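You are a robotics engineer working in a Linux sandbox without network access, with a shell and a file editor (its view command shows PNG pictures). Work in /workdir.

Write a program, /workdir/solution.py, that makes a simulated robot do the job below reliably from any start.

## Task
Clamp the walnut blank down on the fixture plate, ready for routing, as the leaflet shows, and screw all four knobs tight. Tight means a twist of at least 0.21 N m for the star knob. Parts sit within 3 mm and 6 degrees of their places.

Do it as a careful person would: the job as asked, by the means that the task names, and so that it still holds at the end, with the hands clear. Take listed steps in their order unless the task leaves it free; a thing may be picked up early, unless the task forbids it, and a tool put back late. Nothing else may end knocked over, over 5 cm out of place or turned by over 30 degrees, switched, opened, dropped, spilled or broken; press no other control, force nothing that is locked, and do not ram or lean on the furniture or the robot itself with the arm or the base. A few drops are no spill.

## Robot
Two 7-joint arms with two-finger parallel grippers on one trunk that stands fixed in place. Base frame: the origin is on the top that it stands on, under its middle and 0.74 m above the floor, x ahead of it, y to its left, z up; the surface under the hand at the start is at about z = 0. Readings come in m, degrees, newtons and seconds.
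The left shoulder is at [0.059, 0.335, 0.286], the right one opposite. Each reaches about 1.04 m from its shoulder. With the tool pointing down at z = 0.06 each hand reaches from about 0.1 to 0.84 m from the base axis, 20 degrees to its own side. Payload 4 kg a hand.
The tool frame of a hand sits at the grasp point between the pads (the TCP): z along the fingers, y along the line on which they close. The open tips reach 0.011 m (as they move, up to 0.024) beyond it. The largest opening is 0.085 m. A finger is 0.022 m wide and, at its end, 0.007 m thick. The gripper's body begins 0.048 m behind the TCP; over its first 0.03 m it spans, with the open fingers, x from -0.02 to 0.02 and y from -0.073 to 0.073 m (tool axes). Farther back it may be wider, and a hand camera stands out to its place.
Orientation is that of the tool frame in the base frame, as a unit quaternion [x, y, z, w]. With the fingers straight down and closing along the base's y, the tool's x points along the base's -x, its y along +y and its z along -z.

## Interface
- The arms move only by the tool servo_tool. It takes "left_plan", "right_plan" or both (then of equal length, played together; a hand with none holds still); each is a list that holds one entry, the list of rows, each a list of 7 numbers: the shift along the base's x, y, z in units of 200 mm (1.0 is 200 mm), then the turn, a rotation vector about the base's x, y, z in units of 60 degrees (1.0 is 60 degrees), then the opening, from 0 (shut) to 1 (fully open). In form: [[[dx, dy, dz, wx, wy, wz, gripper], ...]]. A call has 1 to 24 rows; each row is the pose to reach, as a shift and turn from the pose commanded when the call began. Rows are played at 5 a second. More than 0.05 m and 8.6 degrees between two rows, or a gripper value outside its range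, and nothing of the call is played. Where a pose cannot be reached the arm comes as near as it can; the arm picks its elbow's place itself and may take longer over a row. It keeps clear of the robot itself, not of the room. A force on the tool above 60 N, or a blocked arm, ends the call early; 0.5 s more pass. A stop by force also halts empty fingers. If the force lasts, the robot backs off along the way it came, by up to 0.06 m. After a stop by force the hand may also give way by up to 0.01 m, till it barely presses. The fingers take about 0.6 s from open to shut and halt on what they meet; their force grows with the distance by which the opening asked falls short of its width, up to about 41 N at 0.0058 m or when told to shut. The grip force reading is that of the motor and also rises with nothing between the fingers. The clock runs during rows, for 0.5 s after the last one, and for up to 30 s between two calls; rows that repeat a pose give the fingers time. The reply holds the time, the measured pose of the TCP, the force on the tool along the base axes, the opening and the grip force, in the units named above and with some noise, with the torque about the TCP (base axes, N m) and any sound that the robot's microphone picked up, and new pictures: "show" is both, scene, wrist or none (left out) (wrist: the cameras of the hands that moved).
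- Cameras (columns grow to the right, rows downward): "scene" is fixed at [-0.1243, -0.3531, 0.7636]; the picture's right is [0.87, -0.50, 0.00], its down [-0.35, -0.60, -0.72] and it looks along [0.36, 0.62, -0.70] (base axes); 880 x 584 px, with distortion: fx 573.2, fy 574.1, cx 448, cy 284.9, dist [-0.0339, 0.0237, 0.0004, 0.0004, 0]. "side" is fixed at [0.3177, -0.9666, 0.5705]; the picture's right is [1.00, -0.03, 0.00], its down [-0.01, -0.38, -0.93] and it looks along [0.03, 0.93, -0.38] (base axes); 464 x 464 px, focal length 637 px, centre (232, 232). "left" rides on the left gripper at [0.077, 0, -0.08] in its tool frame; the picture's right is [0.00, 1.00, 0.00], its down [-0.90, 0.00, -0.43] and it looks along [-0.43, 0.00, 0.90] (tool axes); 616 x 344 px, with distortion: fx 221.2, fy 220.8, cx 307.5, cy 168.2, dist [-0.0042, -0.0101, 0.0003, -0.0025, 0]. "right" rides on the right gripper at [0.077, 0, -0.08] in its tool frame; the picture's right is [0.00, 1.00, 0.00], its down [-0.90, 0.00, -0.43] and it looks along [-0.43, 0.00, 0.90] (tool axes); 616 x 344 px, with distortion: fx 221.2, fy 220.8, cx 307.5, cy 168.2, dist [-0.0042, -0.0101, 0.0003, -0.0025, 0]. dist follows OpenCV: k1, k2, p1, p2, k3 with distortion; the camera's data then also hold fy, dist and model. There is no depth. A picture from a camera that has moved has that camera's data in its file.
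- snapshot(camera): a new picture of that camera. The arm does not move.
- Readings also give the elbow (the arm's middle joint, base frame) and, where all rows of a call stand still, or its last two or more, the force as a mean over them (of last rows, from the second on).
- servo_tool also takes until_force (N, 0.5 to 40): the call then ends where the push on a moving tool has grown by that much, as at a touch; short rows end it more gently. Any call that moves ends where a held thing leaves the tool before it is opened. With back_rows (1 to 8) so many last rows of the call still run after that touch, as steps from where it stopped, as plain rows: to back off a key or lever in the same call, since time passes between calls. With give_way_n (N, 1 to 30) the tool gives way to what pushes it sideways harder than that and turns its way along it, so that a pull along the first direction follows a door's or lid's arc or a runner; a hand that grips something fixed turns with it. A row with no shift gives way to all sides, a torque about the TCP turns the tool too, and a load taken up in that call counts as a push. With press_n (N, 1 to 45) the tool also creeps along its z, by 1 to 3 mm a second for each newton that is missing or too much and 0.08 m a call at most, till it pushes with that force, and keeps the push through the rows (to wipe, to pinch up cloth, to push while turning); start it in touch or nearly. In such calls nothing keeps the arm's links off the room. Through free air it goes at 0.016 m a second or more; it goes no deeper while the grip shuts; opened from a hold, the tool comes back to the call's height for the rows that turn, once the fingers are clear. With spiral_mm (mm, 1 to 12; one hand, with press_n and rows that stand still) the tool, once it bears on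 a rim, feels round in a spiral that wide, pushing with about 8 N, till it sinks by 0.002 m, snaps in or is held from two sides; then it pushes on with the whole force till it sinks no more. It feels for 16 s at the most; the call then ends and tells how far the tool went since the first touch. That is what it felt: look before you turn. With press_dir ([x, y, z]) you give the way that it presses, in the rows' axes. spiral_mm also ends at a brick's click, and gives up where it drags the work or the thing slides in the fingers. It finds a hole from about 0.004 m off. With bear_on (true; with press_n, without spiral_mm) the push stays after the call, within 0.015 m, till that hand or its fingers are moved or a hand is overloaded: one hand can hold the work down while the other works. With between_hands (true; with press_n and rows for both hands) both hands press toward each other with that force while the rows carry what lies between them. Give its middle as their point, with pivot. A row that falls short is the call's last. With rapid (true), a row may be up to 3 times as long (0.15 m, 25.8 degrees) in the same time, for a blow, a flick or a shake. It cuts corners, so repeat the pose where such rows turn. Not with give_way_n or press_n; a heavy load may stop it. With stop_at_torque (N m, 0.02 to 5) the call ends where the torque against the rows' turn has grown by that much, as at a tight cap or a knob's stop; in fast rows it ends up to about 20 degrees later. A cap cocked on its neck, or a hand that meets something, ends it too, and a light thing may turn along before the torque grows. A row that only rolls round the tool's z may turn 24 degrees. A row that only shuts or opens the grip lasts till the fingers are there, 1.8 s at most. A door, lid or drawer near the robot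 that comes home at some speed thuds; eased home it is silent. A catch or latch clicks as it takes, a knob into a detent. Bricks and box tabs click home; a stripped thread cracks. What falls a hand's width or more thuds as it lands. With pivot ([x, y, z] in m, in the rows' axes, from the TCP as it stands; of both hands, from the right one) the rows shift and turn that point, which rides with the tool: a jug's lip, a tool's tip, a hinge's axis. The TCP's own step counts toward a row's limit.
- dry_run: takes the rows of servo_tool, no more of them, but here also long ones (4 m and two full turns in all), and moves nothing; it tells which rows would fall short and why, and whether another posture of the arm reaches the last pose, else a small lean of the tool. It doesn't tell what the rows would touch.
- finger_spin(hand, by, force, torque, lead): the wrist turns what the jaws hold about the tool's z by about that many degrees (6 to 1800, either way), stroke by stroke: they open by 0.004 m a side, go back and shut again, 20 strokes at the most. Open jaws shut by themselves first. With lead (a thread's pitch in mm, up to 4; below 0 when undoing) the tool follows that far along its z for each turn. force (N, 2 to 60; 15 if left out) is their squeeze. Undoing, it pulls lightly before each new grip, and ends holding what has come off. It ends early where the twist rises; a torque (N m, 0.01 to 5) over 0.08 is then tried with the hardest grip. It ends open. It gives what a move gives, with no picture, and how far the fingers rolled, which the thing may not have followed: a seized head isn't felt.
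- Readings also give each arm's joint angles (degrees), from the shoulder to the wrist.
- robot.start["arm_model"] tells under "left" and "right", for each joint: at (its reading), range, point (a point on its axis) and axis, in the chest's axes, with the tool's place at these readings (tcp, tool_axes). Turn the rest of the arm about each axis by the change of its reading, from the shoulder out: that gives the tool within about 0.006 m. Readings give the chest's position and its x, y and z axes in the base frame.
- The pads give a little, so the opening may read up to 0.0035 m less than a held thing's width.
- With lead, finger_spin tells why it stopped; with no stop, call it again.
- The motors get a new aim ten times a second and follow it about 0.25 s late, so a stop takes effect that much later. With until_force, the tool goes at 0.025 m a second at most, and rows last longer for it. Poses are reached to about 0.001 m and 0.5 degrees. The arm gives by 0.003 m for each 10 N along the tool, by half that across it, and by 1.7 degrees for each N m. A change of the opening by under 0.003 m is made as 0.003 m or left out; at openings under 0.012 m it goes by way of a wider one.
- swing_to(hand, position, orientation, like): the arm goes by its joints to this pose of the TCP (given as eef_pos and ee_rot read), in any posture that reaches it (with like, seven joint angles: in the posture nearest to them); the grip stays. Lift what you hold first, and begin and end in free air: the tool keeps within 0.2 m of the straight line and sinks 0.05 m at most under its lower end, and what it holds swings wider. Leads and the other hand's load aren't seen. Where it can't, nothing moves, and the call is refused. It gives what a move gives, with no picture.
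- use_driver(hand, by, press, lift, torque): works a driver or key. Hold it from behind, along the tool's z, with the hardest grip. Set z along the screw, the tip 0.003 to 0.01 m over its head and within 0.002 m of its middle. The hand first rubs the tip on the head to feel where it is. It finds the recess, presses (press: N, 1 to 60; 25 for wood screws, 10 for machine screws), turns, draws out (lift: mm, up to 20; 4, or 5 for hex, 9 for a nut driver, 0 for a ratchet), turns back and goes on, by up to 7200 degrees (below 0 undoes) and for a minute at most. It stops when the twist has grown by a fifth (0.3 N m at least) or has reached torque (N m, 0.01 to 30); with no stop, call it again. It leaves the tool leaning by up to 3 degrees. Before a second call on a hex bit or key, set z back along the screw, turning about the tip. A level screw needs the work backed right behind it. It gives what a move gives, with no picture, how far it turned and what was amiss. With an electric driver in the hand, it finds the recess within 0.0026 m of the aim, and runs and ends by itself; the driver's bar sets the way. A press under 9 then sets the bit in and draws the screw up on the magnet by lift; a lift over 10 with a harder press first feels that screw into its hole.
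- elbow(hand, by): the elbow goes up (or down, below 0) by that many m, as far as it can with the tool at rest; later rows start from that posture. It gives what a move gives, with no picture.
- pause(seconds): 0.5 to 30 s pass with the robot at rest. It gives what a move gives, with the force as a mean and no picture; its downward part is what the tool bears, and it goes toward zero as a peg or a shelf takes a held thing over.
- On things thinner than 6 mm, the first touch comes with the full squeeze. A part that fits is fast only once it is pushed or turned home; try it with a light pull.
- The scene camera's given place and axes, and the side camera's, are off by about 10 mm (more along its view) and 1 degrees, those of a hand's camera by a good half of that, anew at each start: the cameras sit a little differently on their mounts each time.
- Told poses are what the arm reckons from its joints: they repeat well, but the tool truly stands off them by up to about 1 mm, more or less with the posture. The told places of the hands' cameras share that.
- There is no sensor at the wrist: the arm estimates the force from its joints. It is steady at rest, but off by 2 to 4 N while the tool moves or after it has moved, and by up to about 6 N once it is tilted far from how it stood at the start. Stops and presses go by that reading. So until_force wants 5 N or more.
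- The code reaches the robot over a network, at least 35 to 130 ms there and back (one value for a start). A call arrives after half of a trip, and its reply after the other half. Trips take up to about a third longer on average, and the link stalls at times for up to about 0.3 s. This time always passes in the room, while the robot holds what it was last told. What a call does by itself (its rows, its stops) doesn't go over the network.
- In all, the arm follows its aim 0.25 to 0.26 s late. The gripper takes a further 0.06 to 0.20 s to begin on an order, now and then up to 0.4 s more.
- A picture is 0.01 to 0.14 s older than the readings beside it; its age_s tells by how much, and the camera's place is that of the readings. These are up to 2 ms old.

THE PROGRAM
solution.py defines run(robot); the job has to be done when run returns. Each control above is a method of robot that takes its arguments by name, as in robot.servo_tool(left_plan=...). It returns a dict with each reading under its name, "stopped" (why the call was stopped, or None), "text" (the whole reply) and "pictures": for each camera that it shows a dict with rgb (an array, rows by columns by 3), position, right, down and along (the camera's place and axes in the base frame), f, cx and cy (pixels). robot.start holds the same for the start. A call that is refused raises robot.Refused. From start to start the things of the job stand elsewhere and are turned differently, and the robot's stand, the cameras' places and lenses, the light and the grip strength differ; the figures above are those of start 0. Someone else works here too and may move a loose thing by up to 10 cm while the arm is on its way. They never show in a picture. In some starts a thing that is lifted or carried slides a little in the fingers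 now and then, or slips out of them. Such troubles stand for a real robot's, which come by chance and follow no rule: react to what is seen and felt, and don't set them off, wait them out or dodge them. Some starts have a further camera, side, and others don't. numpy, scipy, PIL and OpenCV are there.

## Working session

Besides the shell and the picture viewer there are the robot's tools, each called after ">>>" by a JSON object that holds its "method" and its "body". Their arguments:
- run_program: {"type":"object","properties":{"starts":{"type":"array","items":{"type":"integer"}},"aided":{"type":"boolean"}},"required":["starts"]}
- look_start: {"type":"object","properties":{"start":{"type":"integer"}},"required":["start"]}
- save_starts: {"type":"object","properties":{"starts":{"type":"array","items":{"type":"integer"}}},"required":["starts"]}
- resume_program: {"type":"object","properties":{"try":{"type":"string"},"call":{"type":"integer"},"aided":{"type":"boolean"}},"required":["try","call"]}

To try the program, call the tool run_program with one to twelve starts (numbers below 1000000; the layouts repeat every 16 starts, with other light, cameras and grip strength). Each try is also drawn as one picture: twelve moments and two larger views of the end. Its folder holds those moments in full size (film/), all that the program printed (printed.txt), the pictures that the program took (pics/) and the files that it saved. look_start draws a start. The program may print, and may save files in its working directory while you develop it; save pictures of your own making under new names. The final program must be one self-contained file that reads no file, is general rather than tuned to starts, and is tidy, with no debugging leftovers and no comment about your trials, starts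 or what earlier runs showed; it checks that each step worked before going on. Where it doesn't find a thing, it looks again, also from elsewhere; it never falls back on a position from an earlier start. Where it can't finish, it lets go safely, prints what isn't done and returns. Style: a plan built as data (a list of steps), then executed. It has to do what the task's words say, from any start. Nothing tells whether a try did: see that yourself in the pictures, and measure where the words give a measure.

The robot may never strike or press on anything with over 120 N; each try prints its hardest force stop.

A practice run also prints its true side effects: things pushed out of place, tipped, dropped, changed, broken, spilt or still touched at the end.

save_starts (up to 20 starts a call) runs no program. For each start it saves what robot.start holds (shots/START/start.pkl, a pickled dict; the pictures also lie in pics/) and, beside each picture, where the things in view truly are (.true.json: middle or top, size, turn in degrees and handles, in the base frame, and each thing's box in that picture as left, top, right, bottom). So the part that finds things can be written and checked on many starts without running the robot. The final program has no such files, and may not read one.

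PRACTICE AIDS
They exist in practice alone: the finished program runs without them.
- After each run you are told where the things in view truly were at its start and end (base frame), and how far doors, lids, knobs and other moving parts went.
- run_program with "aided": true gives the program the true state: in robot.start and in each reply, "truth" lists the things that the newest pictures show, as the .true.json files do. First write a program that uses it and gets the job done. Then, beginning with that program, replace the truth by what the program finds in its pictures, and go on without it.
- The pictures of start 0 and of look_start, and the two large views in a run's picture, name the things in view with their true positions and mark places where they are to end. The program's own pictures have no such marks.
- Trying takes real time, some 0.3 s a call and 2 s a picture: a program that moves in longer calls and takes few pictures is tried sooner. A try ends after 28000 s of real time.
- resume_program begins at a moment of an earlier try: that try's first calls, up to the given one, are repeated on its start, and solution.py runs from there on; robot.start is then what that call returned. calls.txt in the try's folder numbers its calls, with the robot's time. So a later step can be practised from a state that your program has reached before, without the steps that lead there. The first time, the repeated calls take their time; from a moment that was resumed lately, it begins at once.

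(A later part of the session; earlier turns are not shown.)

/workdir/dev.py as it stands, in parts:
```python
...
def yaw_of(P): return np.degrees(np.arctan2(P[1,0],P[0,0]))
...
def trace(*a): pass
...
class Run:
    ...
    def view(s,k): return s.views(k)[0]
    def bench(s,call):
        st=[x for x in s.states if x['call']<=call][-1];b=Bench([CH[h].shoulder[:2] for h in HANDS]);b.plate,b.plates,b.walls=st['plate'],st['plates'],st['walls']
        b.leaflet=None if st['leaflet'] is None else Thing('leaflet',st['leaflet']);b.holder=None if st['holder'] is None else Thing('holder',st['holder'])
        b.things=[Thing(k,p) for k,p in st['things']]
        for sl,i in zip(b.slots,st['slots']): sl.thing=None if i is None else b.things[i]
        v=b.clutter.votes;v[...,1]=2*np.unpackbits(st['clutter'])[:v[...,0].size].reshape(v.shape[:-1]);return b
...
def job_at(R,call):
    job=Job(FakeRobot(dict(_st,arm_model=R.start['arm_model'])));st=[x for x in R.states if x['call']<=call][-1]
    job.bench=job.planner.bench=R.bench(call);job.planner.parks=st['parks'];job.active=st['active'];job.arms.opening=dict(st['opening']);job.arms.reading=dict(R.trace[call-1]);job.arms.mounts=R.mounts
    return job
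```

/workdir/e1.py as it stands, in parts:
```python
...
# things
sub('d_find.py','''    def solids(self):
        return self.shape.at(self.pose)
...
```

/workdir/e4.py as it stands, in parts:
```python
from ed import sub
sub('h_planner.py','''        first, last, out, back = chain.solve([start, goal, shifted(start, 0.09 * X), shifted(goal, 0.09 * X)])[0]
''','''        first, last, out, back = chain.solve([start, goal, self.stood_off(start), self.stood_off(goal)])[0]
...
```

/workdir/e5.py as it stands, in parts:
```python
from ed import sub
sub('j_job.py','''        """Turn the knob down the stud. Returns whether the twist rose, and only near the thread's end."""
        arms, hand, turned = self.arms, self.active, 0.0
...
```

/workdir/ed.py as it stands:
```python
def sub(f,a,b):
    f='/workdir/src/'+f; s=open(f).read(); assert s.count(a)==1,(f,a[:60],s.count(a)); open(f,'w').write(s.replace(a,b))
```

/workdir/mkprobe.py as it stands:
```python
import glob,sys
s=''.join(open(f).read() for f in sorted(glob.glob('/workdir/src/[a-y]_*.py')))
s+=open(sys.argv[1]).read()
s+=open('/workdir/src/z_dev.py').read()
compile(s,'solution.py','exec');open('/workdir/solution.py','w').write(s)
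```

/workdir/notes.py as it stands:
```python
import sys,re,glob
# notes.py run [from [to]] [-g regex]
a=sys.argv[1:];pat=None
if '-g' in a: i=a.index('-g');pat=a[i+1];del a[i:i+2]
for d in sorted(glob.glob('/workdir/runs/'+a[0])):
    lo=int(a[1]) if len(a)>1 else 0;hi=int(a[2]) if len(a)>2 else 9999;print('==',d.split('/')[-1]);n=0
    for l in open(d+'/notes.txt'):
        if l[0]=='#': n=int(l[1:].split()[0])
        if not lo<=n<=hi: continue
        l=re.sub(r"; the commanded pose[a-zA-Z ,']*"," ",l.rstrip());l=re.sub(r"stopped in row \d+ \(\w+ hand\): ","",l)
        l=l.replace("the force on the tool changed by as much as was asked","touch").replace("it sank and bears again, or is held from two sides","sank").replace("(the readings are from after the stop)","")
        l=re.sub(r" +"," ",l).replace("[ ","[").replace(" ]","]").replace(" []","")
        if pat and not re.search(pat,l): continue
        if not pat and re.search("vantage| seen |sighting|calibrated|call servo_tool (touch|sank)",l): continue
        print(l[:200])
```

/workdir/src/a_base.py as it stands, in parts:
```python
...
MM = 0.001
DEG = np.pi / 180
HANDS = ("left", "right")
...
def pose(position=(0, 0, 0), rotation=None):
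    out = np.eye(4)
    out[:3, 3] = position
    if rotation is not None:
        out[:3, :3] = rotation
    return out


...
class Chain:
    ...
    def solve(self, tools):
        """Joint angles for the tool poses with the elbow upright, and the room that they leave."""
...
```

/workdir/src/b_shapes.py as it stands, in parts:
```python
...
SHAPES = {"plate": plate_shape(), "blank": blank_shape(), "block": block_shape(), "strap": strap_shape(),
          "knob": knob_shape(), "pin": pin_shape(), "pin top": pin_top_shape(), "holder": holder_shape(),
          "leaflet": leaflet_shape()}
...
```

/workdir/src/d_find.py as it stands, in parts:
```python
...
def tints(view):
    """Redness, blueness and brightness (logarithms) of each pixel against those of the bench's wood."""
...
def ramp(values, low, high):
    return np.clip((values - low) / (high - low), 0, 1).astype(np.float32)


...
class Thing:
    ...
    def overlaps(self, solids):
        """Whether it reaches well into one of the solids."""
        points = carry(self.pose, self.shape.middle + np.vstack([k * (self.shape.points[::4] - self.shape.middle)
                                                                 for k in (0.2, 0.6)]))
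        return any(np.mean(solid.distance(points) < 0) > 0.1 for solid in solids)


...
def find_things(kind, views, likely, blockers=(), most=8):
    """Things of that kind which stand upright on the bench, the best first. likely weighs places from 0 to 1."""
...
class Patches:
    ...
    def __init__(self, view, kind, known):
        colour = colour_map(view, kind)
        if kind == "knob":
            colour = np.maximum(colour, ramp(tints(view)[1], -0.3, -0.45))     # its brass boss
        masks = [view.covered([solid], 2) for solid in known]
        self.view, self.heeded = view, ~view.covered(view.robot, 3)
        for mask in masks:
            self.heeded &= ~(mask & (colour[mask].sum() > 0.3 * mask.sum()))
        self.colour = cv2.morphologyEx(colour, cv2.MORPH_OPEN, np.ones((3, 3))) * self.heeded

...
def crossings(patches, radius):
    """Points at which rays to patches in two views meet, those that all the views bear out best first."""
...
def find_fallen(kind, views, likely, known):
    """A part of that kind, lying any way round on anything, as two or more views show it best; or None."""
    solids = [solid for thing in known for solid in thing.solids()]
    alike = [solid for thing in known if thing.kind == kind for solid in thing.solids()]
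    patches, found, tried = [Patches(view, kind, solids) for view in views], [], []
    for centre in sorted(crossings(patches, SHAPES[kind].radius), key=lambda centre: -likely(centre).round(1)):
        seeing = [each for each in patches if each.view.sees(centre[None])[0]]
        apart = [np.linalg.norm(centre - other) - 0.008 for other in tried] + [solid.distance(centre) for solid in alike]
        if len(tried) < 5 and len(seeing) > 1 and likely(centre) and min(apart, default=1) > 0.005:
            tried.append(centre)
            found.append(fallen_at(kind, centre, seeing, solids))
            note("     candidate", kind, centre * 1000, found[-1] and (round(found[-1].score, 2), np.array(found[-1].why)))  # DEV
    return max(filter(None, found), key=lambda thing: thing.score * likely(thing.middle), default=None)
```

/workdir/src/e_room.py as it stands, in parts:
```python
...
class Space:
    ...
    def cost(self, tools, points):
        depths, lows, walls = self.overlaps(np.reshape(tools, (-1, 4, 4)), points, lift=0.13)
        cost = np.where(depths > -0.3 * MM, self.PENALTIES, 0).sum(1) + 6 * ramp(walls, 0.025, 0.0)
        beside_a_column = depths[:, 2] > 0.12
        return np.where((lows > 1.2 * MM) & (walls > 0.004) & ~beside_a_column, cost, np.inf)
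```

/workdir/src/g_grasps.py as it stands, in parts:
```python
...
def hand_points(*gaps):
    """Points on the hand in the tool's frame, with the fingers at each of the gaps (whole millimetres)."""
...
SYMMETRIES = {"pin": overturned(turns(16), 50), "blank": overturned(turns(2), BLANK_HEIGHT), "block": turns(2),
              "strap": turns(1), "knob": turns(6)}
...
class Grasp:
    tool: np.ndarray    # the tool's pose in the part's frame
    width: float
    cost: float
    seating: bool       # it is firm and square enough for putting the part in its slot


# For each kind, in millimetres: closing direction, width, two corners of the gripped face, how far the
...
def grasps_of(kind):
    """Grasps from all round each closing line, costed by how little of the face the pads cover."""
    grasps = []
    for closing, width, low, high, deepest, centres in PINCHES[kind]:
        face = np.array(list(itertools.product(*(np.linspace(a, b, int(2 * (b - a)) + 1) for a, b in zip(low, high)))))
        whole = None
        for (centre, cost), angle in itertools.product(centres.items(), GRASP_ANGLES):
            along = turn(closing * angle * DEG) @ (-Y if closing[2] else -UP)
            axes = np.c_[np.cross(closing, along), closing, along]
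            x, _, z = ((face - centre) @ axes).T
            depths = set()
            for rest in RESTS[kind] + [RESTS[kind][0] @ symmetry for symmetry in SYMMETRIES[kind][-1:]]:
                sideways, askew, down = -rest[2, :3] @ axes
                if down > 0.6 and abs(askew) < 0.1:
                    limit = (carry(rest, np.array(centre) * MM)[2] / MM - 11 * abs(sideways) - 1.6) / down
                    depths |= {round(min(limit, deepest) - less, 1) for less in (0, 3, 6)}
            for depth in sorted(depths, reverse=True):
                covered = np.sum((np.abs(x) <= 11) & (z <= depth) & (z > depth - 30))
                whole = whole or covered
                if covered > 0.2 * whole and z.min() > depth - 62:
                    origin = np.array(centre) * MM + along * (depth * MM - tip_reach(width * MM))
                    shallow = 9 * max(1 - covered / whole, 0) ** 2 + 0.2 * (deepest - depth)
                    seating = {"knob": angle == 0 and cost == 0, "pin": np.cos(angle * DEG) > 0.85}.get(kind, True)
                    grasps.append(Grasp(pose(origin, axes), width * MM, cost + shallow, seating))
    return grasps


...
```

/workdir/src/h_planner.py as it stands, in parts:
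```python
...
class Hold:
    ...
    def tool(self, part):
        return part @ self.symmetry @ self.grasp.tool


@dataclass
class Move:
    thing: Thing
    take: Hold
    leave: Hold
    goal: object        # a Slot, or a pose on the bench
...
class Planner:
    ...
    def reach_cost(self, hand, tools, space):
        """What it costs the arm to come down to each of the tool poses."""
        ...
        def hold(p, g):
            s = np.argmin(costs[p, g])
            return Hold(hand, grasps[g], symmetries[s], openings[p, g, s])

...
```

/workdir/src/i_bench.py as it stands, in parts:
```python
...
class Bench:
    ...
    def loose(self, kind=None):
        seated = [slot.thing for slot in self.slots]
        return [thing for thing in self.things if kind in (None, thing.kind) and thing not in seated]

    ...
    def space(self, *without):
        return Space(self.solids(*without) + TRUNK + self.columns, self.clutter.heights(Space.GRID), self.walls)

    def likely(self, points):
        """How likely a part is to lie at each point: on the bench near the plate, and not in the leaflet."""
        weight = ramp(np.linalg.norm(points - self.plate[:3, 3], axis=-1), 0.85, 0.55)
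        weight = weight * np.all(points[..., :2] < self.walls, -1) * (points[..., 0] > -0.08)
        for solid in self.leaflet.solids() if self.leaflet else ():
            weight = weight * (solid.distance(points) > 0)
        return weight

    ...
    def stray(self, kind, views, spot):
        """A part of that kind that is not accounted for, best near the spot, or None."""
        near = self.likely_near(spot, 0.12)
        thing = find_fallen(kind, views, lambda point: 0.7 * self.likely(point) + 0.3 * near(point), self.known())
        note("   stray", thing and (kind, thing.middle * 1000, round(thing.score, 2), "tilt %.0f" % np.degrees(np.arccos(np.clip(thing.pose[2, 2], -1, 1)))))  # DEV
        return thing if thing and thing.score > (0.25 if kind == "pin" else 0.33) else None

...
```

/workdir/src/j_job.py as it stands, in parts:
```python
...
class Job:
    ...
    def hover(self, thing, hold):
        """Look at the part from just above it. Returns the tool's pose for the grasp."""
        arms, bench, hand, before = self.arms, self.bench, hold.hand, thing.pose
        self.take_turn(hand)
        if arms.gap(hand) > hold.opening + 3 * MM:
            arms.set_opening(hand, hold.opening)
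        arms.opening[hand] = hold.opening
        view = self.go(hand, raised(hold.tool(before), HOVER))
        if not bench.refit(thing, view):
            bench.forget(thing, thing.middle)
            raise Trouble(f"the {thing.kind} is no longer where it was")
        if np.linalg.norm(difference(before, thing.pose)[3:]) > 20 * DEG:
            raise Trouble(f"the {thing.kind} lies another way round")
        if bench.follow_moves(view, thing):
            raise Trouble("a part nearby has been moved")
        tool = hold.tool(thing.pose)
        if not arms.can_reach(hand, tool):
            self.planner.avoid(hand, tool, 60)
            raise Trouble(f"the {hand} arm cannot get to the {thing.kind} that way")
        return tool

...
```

```bash
cd /workdir; python3 - <<'E'
from ed import sub
sub('d_find.py','''            colour = np.maximum(colour, ramp(tints(view)[1], -0.3, -0.45))     # its brass boss
''','''            colour = np.maximum(colour, ramp(tints(view)[1], -0.3, -0.45))     # its brass boss
        if kind == "blank":
            colour = ramp(cv2.GaussianBlur(colour, (0, 0), 2.5), 0.25, 0.5)    # evens out the grain
''')
sub('d_find.py','''    for centre in sorted(crossings(patches, SHAPES[kind].radius), key=lambda centre: -likely(centre).round(1)):
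''','''    centres = [thing.middle for thing in find_things(kind, views, likely, solids, 1)] if kind == "blank" else []
    centres += sorted(crossings(patches, SHAPES[kind].radius), key=lambda centre: -likely(centre).round(1))
    for centre in centres:
''')
sub('g_grasps.py','''    seating: bool       # it is firm and square enough for putting the part in its slot
''','''    seating: bool       # it is firm and square enough for putting the part in its slot
    lead: np.ndarray    # how far from that pose the fingers begin to close, along the tool's axes
''')
sub('g_grasps.py','''                    grasps.append(Grasp(pose(origin, axes), width * MM, cost + shallow, seating))
''','''                    # A strap taken by its ends is met at the heel first, lest a finger ride up its thin nose.
                    lead = np.array([0, 2, 0.8]) * [1, closing[0], abs(closing[0])] * MM * (kind == "strap")
                    grasps.append(Grasp(pose(origin, axes), width * MM, cost + shallow, seating, lead))
''')
sub('j_job.py','''        tool = hold.tool(thing.pose)
        if not arms.can_reach''','''        tool = hold.tool(thing.pose) @ pose(hold.grasp.lead)
        if not arms.can_reach''')
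E
cat > t39.py <<'E'
from dev import *
import dev
dev.note=print
for d in sorted(glob.glob('runs/02[2-5]*')):
  if not glob.glob(d+'/notes.txt'): continue
  ks=[int(l[1:].split()[0]) for l in open(d+'/notes.txt') if "stray ('blank'" in l]
  for k in ks:
    R=Run(d.split('/')[1]);b=R.bench(k);b.things=[t for t in b.things if t.kind!='blank']
    V=[R.view(c) for c in [c for c in R.calls if c<=k][-3:]]
    T=[t for t in R.trace[k-1]['truth'] if 'blank' in t['name']];print(d,[(t['centre'],t['yaw'],t['tilt']) for t in T])
    t=b.stray('blank',V,np.array(T[0]['centre']))
E
python3 t39.py
```

```text
runs/024_start146 [([0.332, 0.142, 0.01], -8.0, 0)]
     candidate blank [332.32 142.05   9.5 ] (np.float64(0.77), array([0.7 , 0.93, 0.15, 1.15]))
     candidate blank [344.79 139.01  13.07] (np.float64(0.76), array([0.7 , 0.92, 0.15, 1.15]))
   stray ('blank', array([332.31, 142.04,   9.95]), np.float64(0.77), 'tilt 0')
runs/024_start148 [([0.297, 0.14, 0.01], -180.0, 0)]
     candidate blank [297.67 140.06   9.5 ] (np.float64(0.82), array([0.74, 0.94, 0.37, 1.15]))
     candidate blank [309.9  136.98  23.33] (np.float64(0.81), array([0.74, 0.93, 0.37, 1.15]))
   stray ('blank', array([297.65, 140.04,   9.85]), np.float64(0.82), 'tilt 0')
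runs/024_start149 [([0.344, 0.163, 0.01], 0.0, 0)]
     candidate blank [343.45 162.39   9.5 ] (np.float64(0.63), array([0.59, 0.9 , 0.32, 1.15]))
     candidate blank [285.84 165.2   87.98] (np.float64(0.37), array([0.42, 0.73, 1.88, 1.15]))
   stray ('blank', array([343.44, 162.29,   9.74]), np.float64(0.63), 'tilt 0')
runs/024_start149 [([0.344, 0.163, 0.01], 0.0, 0)]
     candidate blank [343.72 162.04   9.5 ] (np.float64(0.69), array([0.72, 0.79, 0.83, 1.15]))
   stray ('blank', array([343.69, 162.03,   9.95]), np.float64(0.69), 'tilt 0')
runs/024_start151 [([0.316, 0.492, 0.01], 144.0, 0)]
     candidate blank [316.25 492.42   9.5 ] (np.float64(0.62), array([0.65, 0.8 , 1.48, 1.15]))
     candidate blank [296.7  503.55  -0.25] (np.float64(0.61), array([0.65, 0.78, 1.49, 1.15]))
   stray ('blank', array([316.28, 492.41,   9.99]), np.float64(0.62), 'tilt 0')
runs/025_start158 [([0.399, 0.594, 0.01], -175.0, 0)]
     candidate blank [399.33 593.15   9.5 ] (np.float64(0.59), array([0.59, 0.83, 0.74, 1.15]))
     candidate blank [371.73 595.9   34.01] (np.float64(0.58), array([0.59, 0.81, 0.76, 1.15]))
   stray ('blank', array([399.36, 593.74,   9.72]), np.float64(0.59), 'tilt 0')
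```

```bash
cd /workdir; python3 - <<'E'
from ed import sub
sub('g_grasps.py','''    lead: np.ndarray    # how far from that pose the fingers begin to close, along the tool's axes
''','''    nose: float         # the side of the tool's y on which it takes a strap's thin nose, else 0
''')
sub('g_grasps.py','''                    # A strap taken by its ends is met at the heel first, lest a finger ride up its thin nose.
                    lead = np.array([0, 2, 0.8]) * [1, closing[0], abs(closing[0])] * MM * (kind == "strap")
                    grasps.append(Grasp(pose(origin, axes), width * MM, cost + shallow, seating, lead))
''','''                    nose = closing[0] * (kind == "strap")
                    grasps.append(Grasp(pose(origin, axes), width * MM, cost + shallow, seating, nose))
''')
sub('h_planner.py','''        return part @ self.symmetry @ self.grasp.tool

''','''        return part @ self.symmetry @ self.grasp.tool

    def closing(self, part):
        """Where the fingers close: on a strap's ends they meet its heel first, lest one ride up its nose."""
        play = self.opening - self.grasp.width
        return self.tool(part) @ pose((0, 0.2 * play * self.grasp.nose, 0.8 * MM * abs(self.grasp.nose)))

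''')
sub('j_job.py','''hold.tool(thing.pose) @ pose(hold.grasp.lead)''','''hold.closing(thing.pose)''')
E
python3 mkprobe.py p_inject.py
```

```text
(no output)
```

>>> {"method": "run_program", "body": {"starts": [161,165,171,173], "aided": true}}

```text
start 161: the program ran to its end; ended at 2194 s after 556 calls; force stops 0; side effects: none; picture: runs/026_start161/film.png
truly, at the start (base frame, m): locating pin middle [0.21, 0.234, 0.029], turned -90.0 degrees; walnut blank middle [0.343, 0.337, 0.01], turned 18.0 degrees; heel block middle [0.072, 0.055, 0.017], turned -160.0 degrees; strap clamp middle [0.23, -0.238, 0.006], turned -58.0 degrees; heel block middle [0.07, 0.112, 0.017], turned 33.0 degrees; strap clamp middle [0.114, -0.176, 0.006], turned 39.0 degrees; heel block middle [0.515, 0.257, 0.017], turned -157.0 degrees; strap clamp middle [0.113, -0.03, 0.006], turned 74.0 degrees; heel block middle [0.185, 0.144, 0.017], turned -87.0 degrees; strap clamp middle [0.357, -0.196, 0.006], turned -102.0 degrees; star knob middle [0.382, -0.349, 0.014], turned -79.0 degrees; star knob middle [0.202, -0.344, 0.014], turned 43.0 degrees; star knob middle [0.296, -0.342, 0.014], turned 47.0 degrees; star knob middle [0.563, -0.296, 0.014], turned 77.0 degrees; fixture leaflet middle [0.548, 0.002, 0.133], turned -88.0 degrees; steel liner middle [0.4, -0.478, 0.064], turned -90.0 degrees
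truly, at the end (base frame, m): locating pin middle [0.32, 0.054, 0.035], turned -112.0 degrees; locating pin middle [0.32, -0.114, 0.035], turned 6.0 degrees; walnut blank middle [0.32, -0.029, 0.034], turned -90.0 degrees; heel block middle [0.4, 0.016, 0.033], turned -90.0 degrees; strap clamp middle [0.266, 0.015, 0.049], turned 90.0 degrees; heel block middle [0.4, -0.075, 0.033], turned -90.0 degrees; strap clamp middle [0.267, -0.075, 0.049], turned 90.0 degrees; heel block middle [0.24, -0.075, 0.033], turned -91.0 degrees; strap clamp middle [0.374, -0.075, 0.049], turned -90.0 degrees; heel block middle [0.24, 0.016, 0.033], turned 90.0 degrees; strap clamp middle [0.374, 0.015, 0.049], turned -90.0 degrees; star knob middle [0.272, 0.015, 0.068], turned 18.0 degrees; star knob middle [0.272, -0.075, 0.068], turned 138.0 degrees; star knob middle [0.368, 0.015, 0.068], turned 92.0 degrees; star knob middle [0.368, -0.075, 0.068], turned -55.0 degrees; pale stave middle [0.213, -0.595, 0.067], turned -180.0 degrees
Trying again: the part slipped out of the fingers (on purpose).
Trying again: the part slipped out of the fingers (on purpose).
Trying again: the part slipped out of the fingers (on purpose).
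Trying again: the part slipped out of the fingers (on purpose).
Trying again: the right arm cannot get to the block that way.
Trying again: the right arm cannot get to the block that way.
Trying again: the part slipped out of the fingers (on purpose).
Trying again: the part slipped out of the fingers (on purpose).
Trying again: the left arm has no clear way.
Trying again: the part slipped out of the fingers (on purpose).
Trying again: the part slipped out of the fingers.
Trying again: the knob is no longer where it was.
Trying again: the part slipped out of the fingers.
The blank is clamped and all four knobs are tight.
real 2359 cpu 498 sim 2194

start 165: the program ran to its end; ended at 2032 s after 516 calls; force stops 0; side effects: none; picture: runs/026_start165/film.png
truly, at the start (base frame, m): locating pin middle [0.21, 0.286, 0.029], turned -90.0 degrees; locating pin middle [0.21, 0.234, 0.029], turned -90.0 degrees; walnut blank middle [0.34, 0.172, 0.01], turned 1.0 degrees; heel block middle [0.157, 0.076, 0.017], turned -101.0 degrees; strap clamp middle [0.082, -0.003, 0.006], turned 179.0 degrees; heel block middle [0.162, 0.231, 0.017], turned 119.0 degrees; strap clamp middle [0.284, -0.21, 0.006], turned -155.0 degrees; heel block middle [0.296, 0.414, 0.017], turned 13.0 degrees; strap clamp middle [0.15, -0.083, 0.006], turned -65.0 degrees; heel block middle [0.292, 0.274, 0.017], turned 8.0 degrees; strap clamp middle [0.44, 0.029, 0.006], turned 176.0 degrees; star knob middle [0.139, -0.002, 0.014], turned 146.0 degrees; star knob middle [0.604, -0.341, 0.014], turned -113.0 degrees; star knob middle [0.544, -0.31, 0.014], turned -73.0 degrees; star knob middle [0.364, -0.332, 0.014], turned 33.0 degrees; fixture leaflet middle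 [0.575, -0.033, 0.133], turned -91.0 degrees
truly, at the end (base frame, m): locating pin middle [0.32, 0.054, 0.035], turned -112.0 degrees; locating pin middle [0.32, -0.114, 0.035], turned -126.0 degrees; walnut blank middle [0.32, -0.031, 0.034], turned -90.0 degrees; heel block middle [0.24, 0.015, 0.033], turned -90.0 degrees; strap clamp middle [0.266, 0.015, 0.049], turned 89.0 degrees; heel block middle [0.4, -0.075, 0.033], turned 90.0 degrees; strap clamp middle [0.374, -0.074, 0.049], turned -90.0 degrees; heel block middle [0.24, -0.075, 0.033], turned 90.0 degrees; strap clamp middle [0.374, 0.015, 0.049], turned -90.0 degrees; heel block middle [0.4, 0.015, 0.033], turned -90.0 degrees; strap clamp middle [0.266, -0.075, 0.049], turned 90.0 degrees; star knob middle [0.272, -0.075, 0.068], turned -177.0 degrees; star knob middle [0.368, 0.015, 0.068], turned -50.0 degrees; star knob middle [0.272, 0.015, 0.068], turned -106.0 degrees; star knob middle [0.368, -0.075, 0.068], turned 64.0 degrees; pale stave middle [0.213, -0.595, 0.067], turned -180.0 degrees
Trying again: the right arm has no clear way.
Trying again: the part slipped out of the fingers (on purpose).
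Trying again: the part slipped out of the fingers (on purpose).
Trying again: the part slipped out of the fingers (on purpose).
Trying again: the part slipped out of the fingers (on purpose).
Trying again: the part slipped out of the fingers (on purpose).
Trying again: the part slipped out of the fingers (on purpose).
Trying again: the part slipped out of the fingers (on purpose).
Trying again: the left arm has no clear way.
The blank is clamped and all four knobs are tight.
real 2142 cpu 397 sim 2032

start 171: the program ran to its end; ended at 1686 s after 461 calls; force stops 0; side effects: none; picture: runs/026_start171/film.png
truly, at the start (base frame, m): locating pin middle [0.21, 0.286, 0.029], turned -90.0 degrees; locating pin middle [0.21, 0.234, 0.029], turned -90.0 degrees; walnut blank middle [0.321, 0.155, 0.01], turned 7.0 degrees; heel block middle [0.209, 0.335, 0.017], turned -17.0 degrees; strap clamp middle [0.086, 0.084, 0.006], turned 33.0 degrees; heel block middle [0.334, 0.245, 0.017], turned -7.0 degrees; strap clamp middle [0.267, -0.238, 0.006], turned -167.0 degrees; heel block middle [0.092, 0.206, 0.017], turned 18.0 degrees; strap clamp middle [0.096, -0.228, 0.006], turned -104.0 degrees; heel block middle [0.304, 0.383, 0.017], turned -99.0 degrees; strap clamp middle [0.389, -0.347, 0.006], turned 133.0 degrees; star knob middle [0.162, -0.15, 0.014], turned -33.0 degrees; star knob middle [0.223, -0.333, 0.014], turned 150.0 degrees; star knob middle [0.144, -0.39, 0.014], turned 94.0 degrees; star knob middle [0.645, -0.253, 0.014], turned 159.0 degrees; fixture leaflet middle [0.547, 0.032, 0.133], turned -89.0 degrees
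truly, at the end (base frame, m): locating pin middle [0.32, 0.054, 0.035], turned -111.0 degrees; locating pin middle [0.32, -0.114, 0.035], turned -83.0 degrees; walnut blank middle [0.32, -0.029, 0.034], turned 90.0 degrees; heel block middle [0.4, 0.015, 0.033], turned 90.0 degrees; strap clamp middle [0.374, -0.075, 0.049], turned -90.0 degrees; heel block middle [0.4, -0.075, 0.033], turned -90.0 degrees; strap clamp middle [0.374, 0.015, 0.049], turned -92.0 degrees; heel block middle [0.24, -0.075, 0.034], turned -90.0 degrees; strap clamp middle [0.266, 0.015, 0.049], turned 90.0 degrees; heel block middle [0.24, 0.015, 0.033], turned -90.0 degrees; strap clamp middle [0.266, -0.075, 0.049], turned 89.0 degrees; star knob middle [0.368, 0.015, 0.068], turned 28.0 degrees; star knob middle [0.368, -0.075, 0.068], turned 177.0 degrees; star knob middle [0.272, 0.015, 0.068], turned -33.0 degrees; star knob middle [0.645, -0.253, 0.014], turned 159.0 degrees; pale stave middle [0.213, -0.595, 0.067], turned -180.0 degrees
Trying again: the part slipped out of the fingers (on purpose).
Trying again: the part slipped out of the fingers (on purpose).
Trying again: the part slipped out of the fingers (on purpose).
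Trying again: the right arm has no clear way.
Trying again: the left arm has no clear way.
Trying again: the part slipped out of the fingers (on purpose).
Trying again: the strap was moved.
Trying again: the left arm has no clear way.
Trying again: the part slipped out of the fingers (on purpose).
Trying again: the left arm has no clear way.
Trying again: the left arm has no clear way.
Trying again: the left arm has no clear way.
Trying again: the left arm has no clear way.
Trying again: the left arm has no clear way.
Trying again: the left arm has no clear way.
Trying again: the left arm has no clear way.
Trying again: the left arm has no clear way.
Trying again: the left arm has no clear way.
Trying again: the left arm has no clear way.
Trying again: the left arm has no clear way.
Trying again: the left arm has no clear way.
Trying again: the left arm has no clear way.
Trying again: the left arm has no clear way.
Trying again: the left arm has no clear way.
Trying again: the left arm has no clear way.
Stopped: a knob would not go to its place. Not done: fit knob 4 of 4, check the finished work.
real 2823 cpu 1296 sim 1686

start 173: the program ran to its end; ended at 1974 s after 512 calls; force stops 0; side effects: none; picture: runs/026_start173/film.png
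truly, at the start (base frame, m): locating pin middle [0.26, 0.536, 0.029], turned -90.0 degrees; locating pin middle [0.26, 0.484, 0.029], turned -90.0 degrees; walnut blank middle [0.399, 0.469, 0.01], turned -62.0 degrees; heel block middle [0.582, 0.425, 0.017], turned 127.0 degrees; strap clamp middle [0.412, 0.019, 0.006], turned 58.0 degrees; heel block middle [0.179, 0.234, 0.017], turned 145.0 degrees; strap clamp middle [0.179, -0.119, 0.006], turned -104.0 degrees; heel block middle [0.491, 0.632, 0.017], turned -85.0 degrees; strap clamp middle [0.139, 0.153, 0.006], turned -166.0 degrees; heel block middle [0.15, 0.602, 0.017], turned 150.0 degrees; strap clamp middle [0.239, 0.013, 0.006], turned -34.0 degrees; star knob middle [0.219, 0.099, 0.014], turned -164.0 degrees; star knob middle [0.329, -0.06, 0.014], turned 63.0 degrees; star knob middle [0.327, 0.038, 0.014], turned -110.0 degrees; star knob middle [0.468, -0.064, 0.014], turned 10.0 degrees; fixture leaflet middle [0.626, 0.142, 0.133], turned -90.0 degrees
truly, at the end (base frame, m): locating pin middle [0.37, 0.136, 0.035], turned 39.0 degrees; locating pin middle [0.37, 0.304, 0.035], turned -135.0 degrees; walnut blank middle [0.37, 0.22, 0.034], turned 90.0 degrees; heel block middle [0.45, 0.265, 0.033], turned -90.0 degrees; strap clamp middle [0.424, 0.175, 0.049], turned -90.0 degrees; heel block middle [0.45, 0.175, 0.033], turned 90.0 degrees; strap clamp middle [0.424, 0.265, 0.049], turned -90.0 degrees; heel block middle [0.29, 0.265, 0.033], turned -90.0 degrees; strap clamp middle [0.316, 0.265, 0.049], turned 90.0 degrees; heel block middle [0.29, 0.175, 0.033], turned 89.0 degrees; strap clamp middle [0.316, 0.175, 0.049], turned 90.0 degrees; star knob middle [0.322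, 0.175, 0.068], turned -95.0 degrees; star knob middle [0.322, 0.265, 0.068], turned -42.0 degrees; star knob middle [0.418, 0.175, 0.068], turned -74.0 degrees; star knob middle [0.418, 0.265, 0.068], turned 86.0 degrees; pale stave middle [0.263, -0.345, 0.067], turned -180.0 degrees
Trying again: the part slipped out of the fingers (on purpose).
Trying again: the part slipped out of the fingers.
Trying again: the pin was moved.
Trying again: the pin is no longer where it was.
Trying again: the part slipped out of the fingers (on purpose).
Trying again: the left arm has no clear way.
Trying again: the part slipped out of the fingers (on purpose).
Trying again: the block is no longer where it was.
Trying again: the part slipped out of the fingers (on purpose).
Trying again: the part slipped out of the fingers (on purpose).
Trying again: the part slipped out of the fingers (on purpose).
Trying again: the part slipped out of the fingers (on purpose).
The blank is clamped and all four knobs are tight.
real 2032 cpu 374 sim 1974
```

```bash
cd /workdir; python3 notes.py 026_start171 400 470 -g 'TROUBLE| move |stray|in slot|halt|straighten|STEP|DROP' | cut -c1-170; python3 notes.py 026_start171 0 400 -g 'TROUBLE| move |stray|in slot|halt|DROP' | cut -c1-150
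```

```text
== 026_start171
#407 move knob right [355.29 177.58 13.5] -> [-48. 45. 55.] cost 0.0 lean [0] 30.0 40.0
#423 STEP fit knob 3 of 4 1420.1
#423 move knob right [170.96 -246.86 14.16] -> [355. 177. 0.] cost 25.7 lean [28] 30.0 40.0 to tilt 0
#430 halt 0 174
#431 straighten right [29.4 33.5 26. 140.2 -32.4 41.9 -59.4] 0.03 1452.5
#433 straightened [12. 25.5 2.5 138. -15.1 44. -82.] 1455.6
#439 move knob right [355.03 177.58 13.5] -> [48. -45. 55.] cost 0.0 lean [0] 30.0 40.0
#457 STEP fit knob 4 of 4 1656.6
#457 move knob left [645.85 -253.32 13.5] -> [355. 177. 0.] cost 29.6 lean [45] 30.0 40.0 to tilt 0
#458 straighten right [-2.4 -11.1 57.4 107.5 9.7 78.5 -12.2] 0.0 1679.8
#460 straightened [-67. -4. 2.7 106.2 0.6 77.4 -0.2] 1684.5
#461 TROUBLE the left arm has no clear way
#461 move knob left [645.85 -253.32 13.5] -> [355. 177. 0.] cost 47.6 lean [45] 30.0 40.0 to tilt 0
#461 TROUBLE the left arm has no clear way
#461 move knob left [645.85 -253.32 13.5] -> [355. 177. 0.] cost 67.6 lean [45] 30.0 40.0 to tilt 0
#461 TROUBLE the left arm has no clear way
#461 move knob left [645.85 -253.32 13.5] -> [355. 177. 0.] cost 87.6 lean [45] 30.0 40.0 to tilt 0
#461 TROUBLE the left arm has no clear way
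#461 move knob left [645.85 -253.32 13.5] -> [197. -231. 0.] cost 106.9 lean [45] 30.0 40.0 to tilt 0
#461 TROUBLE the left arm has no clear way
#461 move knob left [645.85 -253.32 13.5] -> [197. -231. 0.] cost 126.9 lean [45] 30.0 40.0 to tilt 0
#461 TROUBLE the left arm has no clear way
#461 move knob left [645.85 -253.32 13.5] -> [197. -231. 0.] cost 146.9 lean [45] 30.0 40.0 to tilt 0
#461 TROUBLE the left arm has no clear way
#461 move knob left [645.85 -253.32 13.5] -> [197. -231. 0.] cost 166.9 lean [45] 30.0 40.0 to tilt 0
#461 TROUBLE the left arm has no clear way
#461 move knob left [645.85 -253.32 13.5] -> [197. -231. 0.] cost 186.9 lean [45] 30.0 40.0 to tilt 0
#461 TROUBLE the left arm has no clear way
#461 move knob left [645.85 -253.32 13.5] -> [197. -231. 0.] cost 206.9 lean [45] 30.0 40.0 to tilt 0
#461 TROUBLE the left arm has no clear way
#461 move knob left [645.85 -253.32 13.5] -> [197. -231. 0.] cost 226.9 lean [45] 30.0 40.0 to tilt 0
#461 TROUBLE the left arm has no clear way
#461 move knob left [645.85 -253.32 13.5] -> [197. -231. 0.] cost 246.9 lean [45] 30.0 40.0 to tilt 0
#461 TROUBLE the left arm has no clear way
#461 move knob left [645.85 -253.32 13.5] -> [197. -231. 0.] cost 266.9 lean [45] 30.0 40.0 to tilt 0
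#461 TROUBLE the left arm has no clear way
#461 move knob left [645.85 -253.32 13.5] -> [197. -231. 0.] cost 286.9 lean [45] 30.0 40.0 to tilt 0
#461 TROUBLE the left arm has no clear way
#461 move knob left [645.85 -253.32 13.5] -> [197. -231. 0.] cost 306.9 lean [45] 30.0 40.0 to tilt 0
#461 TROUBLE the left arm has no clear way
#461 move knob left [645.85 -253.32 13.5] -> [197. -231. 0.] cost 326.9 lean [45] 30.0 40.0 to tilt 0
#461 TROUBLE the left arm has no clear way
== 026_start171
#31 move pin right [211. 234.5 28.97] -> [0. 84. 10.] cost 0.1 lean [0] 12.0 22.0
#40 DROP pin [212.79 226.33 110.7]
#40 TROUBLE the part slipped out of the fingers (on purpose)
#44 stray ('pin', array([234.67, 197.18, 6.]), np.float64(0.39), 'tilt 90')
#44 move pin right [211.33 286.5 29.03] -> [0. 84. 10.] cost 0.1 lean [0] 12.0 22.0
#58 move pin left [234.67 197.18 6.] -> [489. -271. 0.] cost 38.6 lean [37] 12.0 17.0 to tilt 0
#76 move pin left [488.94 -272.33 24.99] -> [0. -84. 10.] cost 3.1 lean [15] 12.0 22.0
#90 move blank right [321.71 155.52 9.5] -> [0. 0. 24.] cost 4.3 lean [0] 56.0 66.0
#101 DROP blank [321.24 147.62 111.67]
#101 TROUBLE the part slipped out of the fingers (on purpose)
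#105 stray ('blank', array([318.63, 145.39, 10.13]), np.float64(0.72), 'tilt 0')
#105 move blank right [318.63 145.39 10.13] -> [0. 0. 24.] cost 5.8 lean [0] 56.0 61.0
#122 move block right [331.9 244.46 16.5] -> [80. 45. 17.] cost 0.8 lean [0] 40.0 50.0
#129 halt 0 38
#132 halt 16 33
#137 DROP block [333.59 243.97 94.59]
#137 TROUBLE the part slipped out of the fingers (on purpose)
#141 stray ('block', array([285.78, 243.96, 10.03]), np.float64(0.72), 'tilt 90')
#141 move block right [209.89 335.56 16.5] -> [80. 45. 17.] cost 1.8 lean [0] 40.0 50.0
#148 TROUBLE the right arm has no clear way
#153 move block right [357.58 172.48 16.5] -> [80. 45. 17.] cost 0.7 lean [0] 40.0 50.0
#164 move block left [303.92 383.3 16.5] -> [-80. 45. 17.] cost 6.3 lean [15] 40.0 50.0
#183 move block left [92.62 207.87 16.5] -> [-80. -45. 17.] cost 7.9 lean [30] 40.0 50.0
#195 move block right [285.78 243.96 10.03] -> [357. 173. 0.] cost 26.3 lean [45] 40.0 50.0 to tilt 0
#197 halt 132 284
#200 halt 76 151
#209 halt 0 146
#212 halt 72 129
#220 move block right [357.83 174.47 16.5] -> [80. -45. 17.] cost 1.3 lean [0] 40.0 50.0
#234 move strap left [266.52 -237.48 6.] -> [48. 45. 43.] cost 4.5 lean [0] 24.0 34.0
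#246 TROUBLE the left arm has no clear way
#252 move strap left [400.92 326.57 6.] -> [48. 45. 43.] cost 5.7 lean [0] 24.0 34.0
#260 DROP strap [393.84 315.26 178.72]
#260 TROUBLE the part slipped out of the fingers (on purpose)
#264 stray ('strap', array([265.49, 318.76, 6.7]), np.float64(0.8), 'tilt 0')
#269 stray ('strap', array([265.04, 317.17, 6.07]), np.float64(0.7), 'tilt 0')
#269 move strap right [265.04 317.17 6.07] -> [48. 45. 43.] cost 4.9 lean [0] 24.0 34.0
#289 move strap right [84.96 86.47 6.] -> [48. -45. 43.] cost 5.9 lean [15] 24.0 34.0
#294 TROUBLE the strap was moved
#300 stray ('strap', array([134.84, 80.16, 6.79]), np.float64(0.7), 'tilt 0')
#300 move strap right [134.84 80.16 6.79] -> [48. -45. 43.] cost 5.0 lean [0] 24.0 34.0
#312 move strap right [388.88 -347.62 6.] -> [-48. -45. 43.] cost 5.9 lean [15] 24.0 34.0
#326 move strap left [95.56 -228.61 6.] -> [-48. 45. 43.] cost 18.8 lean [30] 24.0 29.0
#345 move knob left [161.46 -149.38 13.5] -> [48. 45. 55.] cost 0.1 lean [0] 30.0 40.0
#353 TROUBLE the left arm has no clear way
#358 move knob left [222.12 -332.24 13.5] -> [48. 45. 55.] cost 0.1 lean [0] 30.0 40.0
#366 DROP knob [229.97 -307.48 73.49]
#366 TROUBLE the part slipped out of the fingers (on purpose)
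#369 stray ('knob', array([171.37, -246.46, 14.31]), np.float64(0.66), 'tilt 64')
#374 stray ('knob', array([170.96, -246.86, 14.16]), np.float64(0.56), 'tilt 64')
#374 move knob left [127.21 -83.8 13.5] -> [48. 45. 55.] cost 1.0 lean [0] 30.0 40.0
#392 move knob right [143.64 -389.91 13.5] -> [355. 177. 0.] cost 22.8 lean [30] 30.0 40.0 to tilt 0
```

View /workdir/runs/026_start171/film.png

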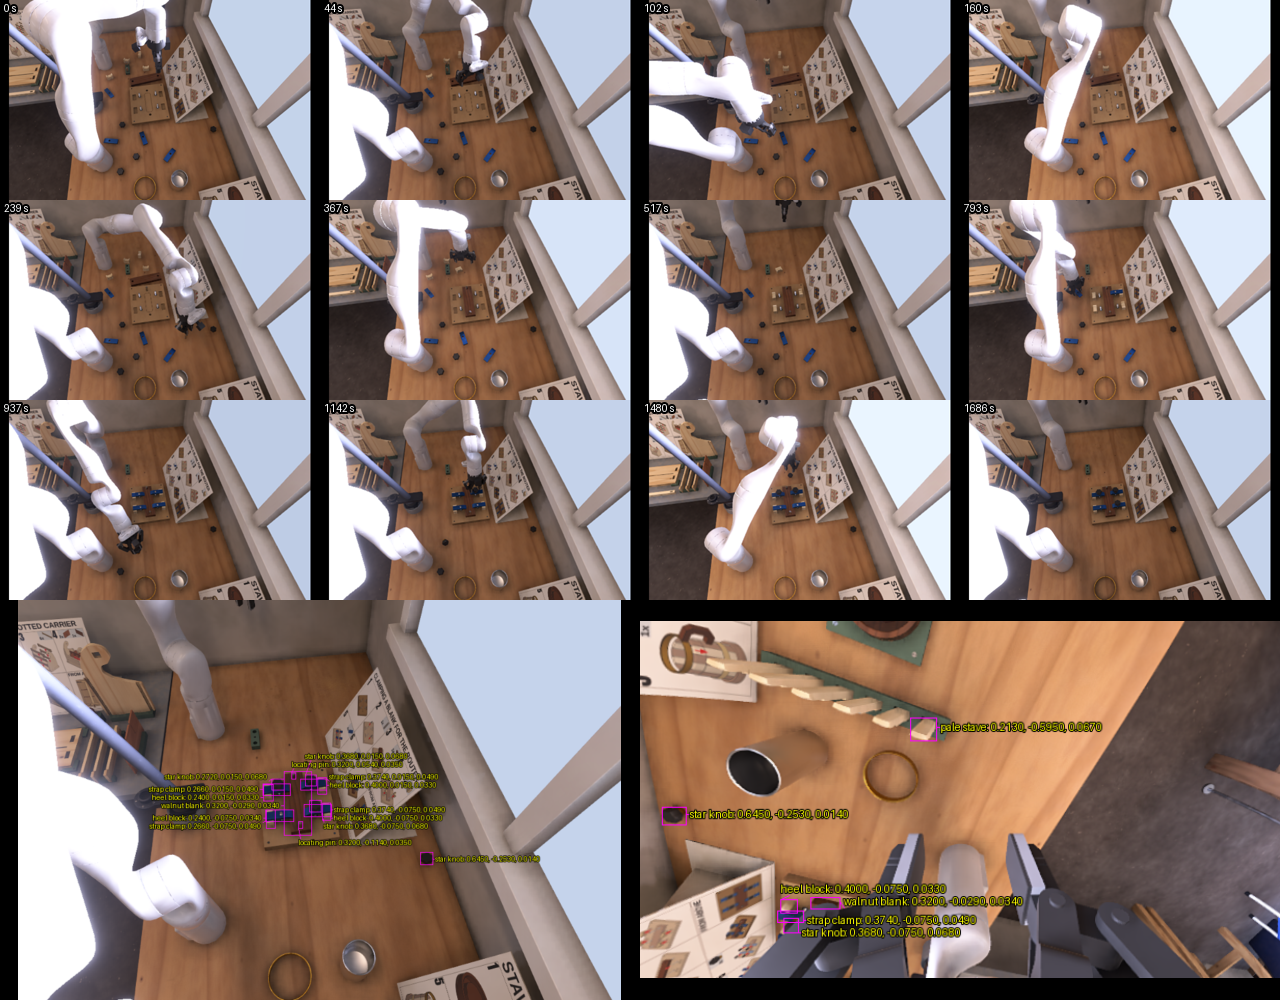

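```bash
cd /workdir; cat > t42.py <<'E'
from dev import *
R=Run('026_start171');job=job_at(R,461);b=job.bench;pl=job.planner
print('walls',b.walls,'plate',b.plate[:2,3],'leaflet',b.leaflet.pose[:3,3],yaw_of(b.leaflet.pose))
print([ (d.split('_')[1],(Run(d.split('/')[1]).states[-1]['walls']-Run(d.split('/')[1]).states[-1]['plate'][:2,3]).round(3)) for d in sorted(glob.glob('runs/02[56]*'))])
t=b.loose('knob')[0];sp=b.space(t);G=grasps_of('knob')
for h in HANDS:
    tools=np.array([t.pose@s@g.tool for g in G for s in SYMMETRIES['knob']]);gs=[g for g in G for s in SYMMETRIES['knob']]
    ok=-tools[:,2,2]>np.cos(54*DEG);tools=tools[ok];gs=[g for g,o in zip(gs,ok) if o]
    rc=pl.reach_cost(h,tools,sp);sc=sp.cost(tools,hand_points(30,40));d,l,w=sp.overlaps(tools,hand_points(30,40),0.13)
    print(h,np.isfinite(rc).sum(),np.isfinite(sc).sum(),len(tools))
    for k in np.argsort(np.where(np.isfinite(sc),sc,100-100*w)+np.where(np.isfinite(rc),rc,50))[:14]:
        q=job.arms.chains[h].solve(tools[k])
        print('  z',tools[k,:3,2],'x',tools[k,:3,0],'rc %.1f sc %.1f wall %.0f'%(rc[k],sc[k],w[k]*1e3),d[k,0].round(3),np.degrees(q[0][0]).round(),gs[k].cost.round(1))
E
python3 t42.py; grep -n "leaflet" src/b_shapes.py
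```

```text
walls [0.69 0.69] plate [ 0.32 -0.03] leaflet [0.45 0.03 0.  ] 0.7296614578462585
[('start150', array([0.37, 0.72])), ('start154', array([0.38, 0.72])), ('start158', array([0.38, 0.72])), ('start159', array([0.38, 0.72])), ('start161', array([0.37, 0.73])), ('start165', array([0.38, 0.72])), ('start171', array([0.37, 0.72])), ('start173', array([0.38, 0.72]))]
left 85 9 810
  z [ 0.7   0.12 -0.71] x [-0.7  -0.12 -0.71] rc 6.0 sc 1.7 wall 21 -1.006 [61. 81.  0. 27. 48. 63. 90.] 8.3
  z [ 0.7   0.12 -0.71] x [-0.7  -0.12 -0.71] rc 6.1 sc 2.2 wall 19 -1.004 [60. 81.  0. 27. 48. 63. 91.] 5.4
  z [ 0.7   0.12 -0.71] x [-0.7  -0.12 -0.71] rc 6.2 sc 2.7 wall 17 -1.002 [60. 82.  0. 26. 48. 63. 91.] 3.7
  z [ 0.7   0.12 -0.71] x [-0.7  -0.12 -0.71] rc 6.3 sc 3.1 wall 15 -1.006 [60. 82.  0. 26. 48. 64. 91.] 2.3
  z [ 0.7   0.12 -0.71] x [-0.7  -0.12 -0.71] rc 6.4 sc 3.6 wall 13 -1.004 [60. 82.  0. 25. 48. 64. 92.] 0.8
  z [ 0.7   0.12 -0.71] x [-0.7  -0.12 -0.71] rc 6.5 sc 4.1 wall 11 -1.002 [60. 82.  0. 25. 48. 64. 92.] 0.0
  z [ 0.7   0.12 -0.71] x [-0.7  -0.12 -0.71] rc 6.6 sc 6.0 wall 9 -1.006 [60. 82.  0. 24. 47. 64. 93.] 4.5
  z [ 0.7   0.12 -0.71] x [-0.7  -0.12 -0.71] rc 6.7 sc 6.5 wall 7 -1.004 [60. 83.  0. 24. 47. 64. 93.] 3.7
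  z [ 0.7   0.12 -0.71] x [-0.7  -0.12 -0.71] rc 6.8 sc 7.0 wall 5 -1.002 [59. 83.  0. 23. 47. 64. 93.] 3.0
  z [ 0.78  0.13 -0.61] x [-0.6  -0.1  -0.79] rc 5.7 sc inf wall 38 -0.988 [63. 82.  0. 32. 59. 62. 81.] 8.5
  z [ 0.78  0.13 -0.61] x [-0.6  -0.1  -0.79] rc 5.8 sc inf wall 36 -0.986 [63. 82.  0. 31. 58. 62. 81.] 5.7
  z [ 0.78  0.13 -0.61] x [-0.6  -0.1  -0.79] rc 5.9 sc inf wall 34 -0.984 [62. 83.  0. 30. 58. 62. 81.] 3.8
  z [ 0.78  0.13 -0.61] x [-0.6  -0.1  -0.79] rc 5.9 sc inf wall 32 -0.988 [62. 82.  0. 30. 58. 62. 81.] 2.4
  z [ 0.78  0.13 -0.61] x [-0.6  -0.1  -0.79] rc 6.0 sc inf wall 30 -0.986 [62. 83.  0. 30. 58. 62. 82.] 0.9
right 198 9 810
  z [ 0.7   0.12 -0.71] x [-0.7  -0.12 -0.71] rc inf sc 1.7 wall 21 -1.006 [  6.  48.   0. 125.   4. -38. 179.] 8.3
  z [ 0.7   0.12 -0.71] x [-0.7  -0.12 -0.71] rc inf sc 2.2 wall 19 -1.004 [  6.  49.   0. 125.   4. -38. 179.] 5.4
  z [ 0.7   0.12 -0.71] x [-0.7  -0.12 -0.71] rc inf sc 2.7 wall 17 -1.002 [  6.  49.   0. 124.   4. -38. 179.] 3.7
  z [ 0.7   0.12 -0.71] x [-0.7  -0.12 -0.71] rc inf sc 3.1 wall 15 -1.006 [  6.  49.   0. 124.   4. -37. 179.] 2.3
  z [ 0.7   0.12 -0.71] x [-0.7  -0.12 -0.71] rc inf sc 3.6 wall 13 -1.004 [  6.  49.   0. 123.   4. -37. 179.] 0.8
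  z [ 0.7   0.12 -0.71] x [-0.7  -0.12 -0.71] rc inf sc 4.1 wall 11 -1.002 [  6.  49.   0. 123.   4. -37. 179.] 0.0
  z [ 0.7   0.12 -0.71] x [-0.7  -0.12 -0.71] rc inf sc 6.0 wall 9 -1.006 [  6.  49.   0. 123.   4. -36. 179.] 4.5
  z [ 0.7   0.12 -0.71] x [-0.7  -0.12 -0.71] rc inf sc 6.5 wall 7 -1.004 [  6.  49.   0. 122.   4. -36. 179.] 3.7
  z [ 0.7   0.12 -0.71] x [-0.7  -0.12 -0.71] rc inf sc 7.0 wall 5 -1.002 [  6.  49.   0. 122.   4. -36. 179.] 3.0
  z [ 0.74 -0.28 -0.61] x [-0.57  0.21 -0.79] rc 4.7 sc inf wall 25 0.213 [ 26.  54.   0. 119. 129.  48.   7.] 7.7
  z [ 0.74 -0.28 -0.61] x [-0.57  0.21 -0.79] rc 4.7 sc inf wall 23 0.215 [ 26.  54.   0. 118. 129.  48.   7.] 6.6
  z [ 0.74 -0.28 -0.61] x [-0.57  0.21 -0.79] rc 4.7 sc inf wall 21 0.213 [ 26.  55.   0. 118. 129.  48.   7.] 6.0
  z [ 0.61  0.5  -0.61] x [-0.47 -0.39 -0.79] rc 4.7 sc inf wall 11 -0.988 [ -13.   54.    0.  116. -121.   47.  -10.] 7.7
  z [ 0.61  0.5  -0.61] x [-0.47 -0.39 -0.79] rc 4.7 sc inf wall 9 -0.986 [ -13.   55.    0.  116. -121.   47.  -10.] 6.6
186:def leaflet_shape():
193:          "leaflet": leaflet_shape()}
```

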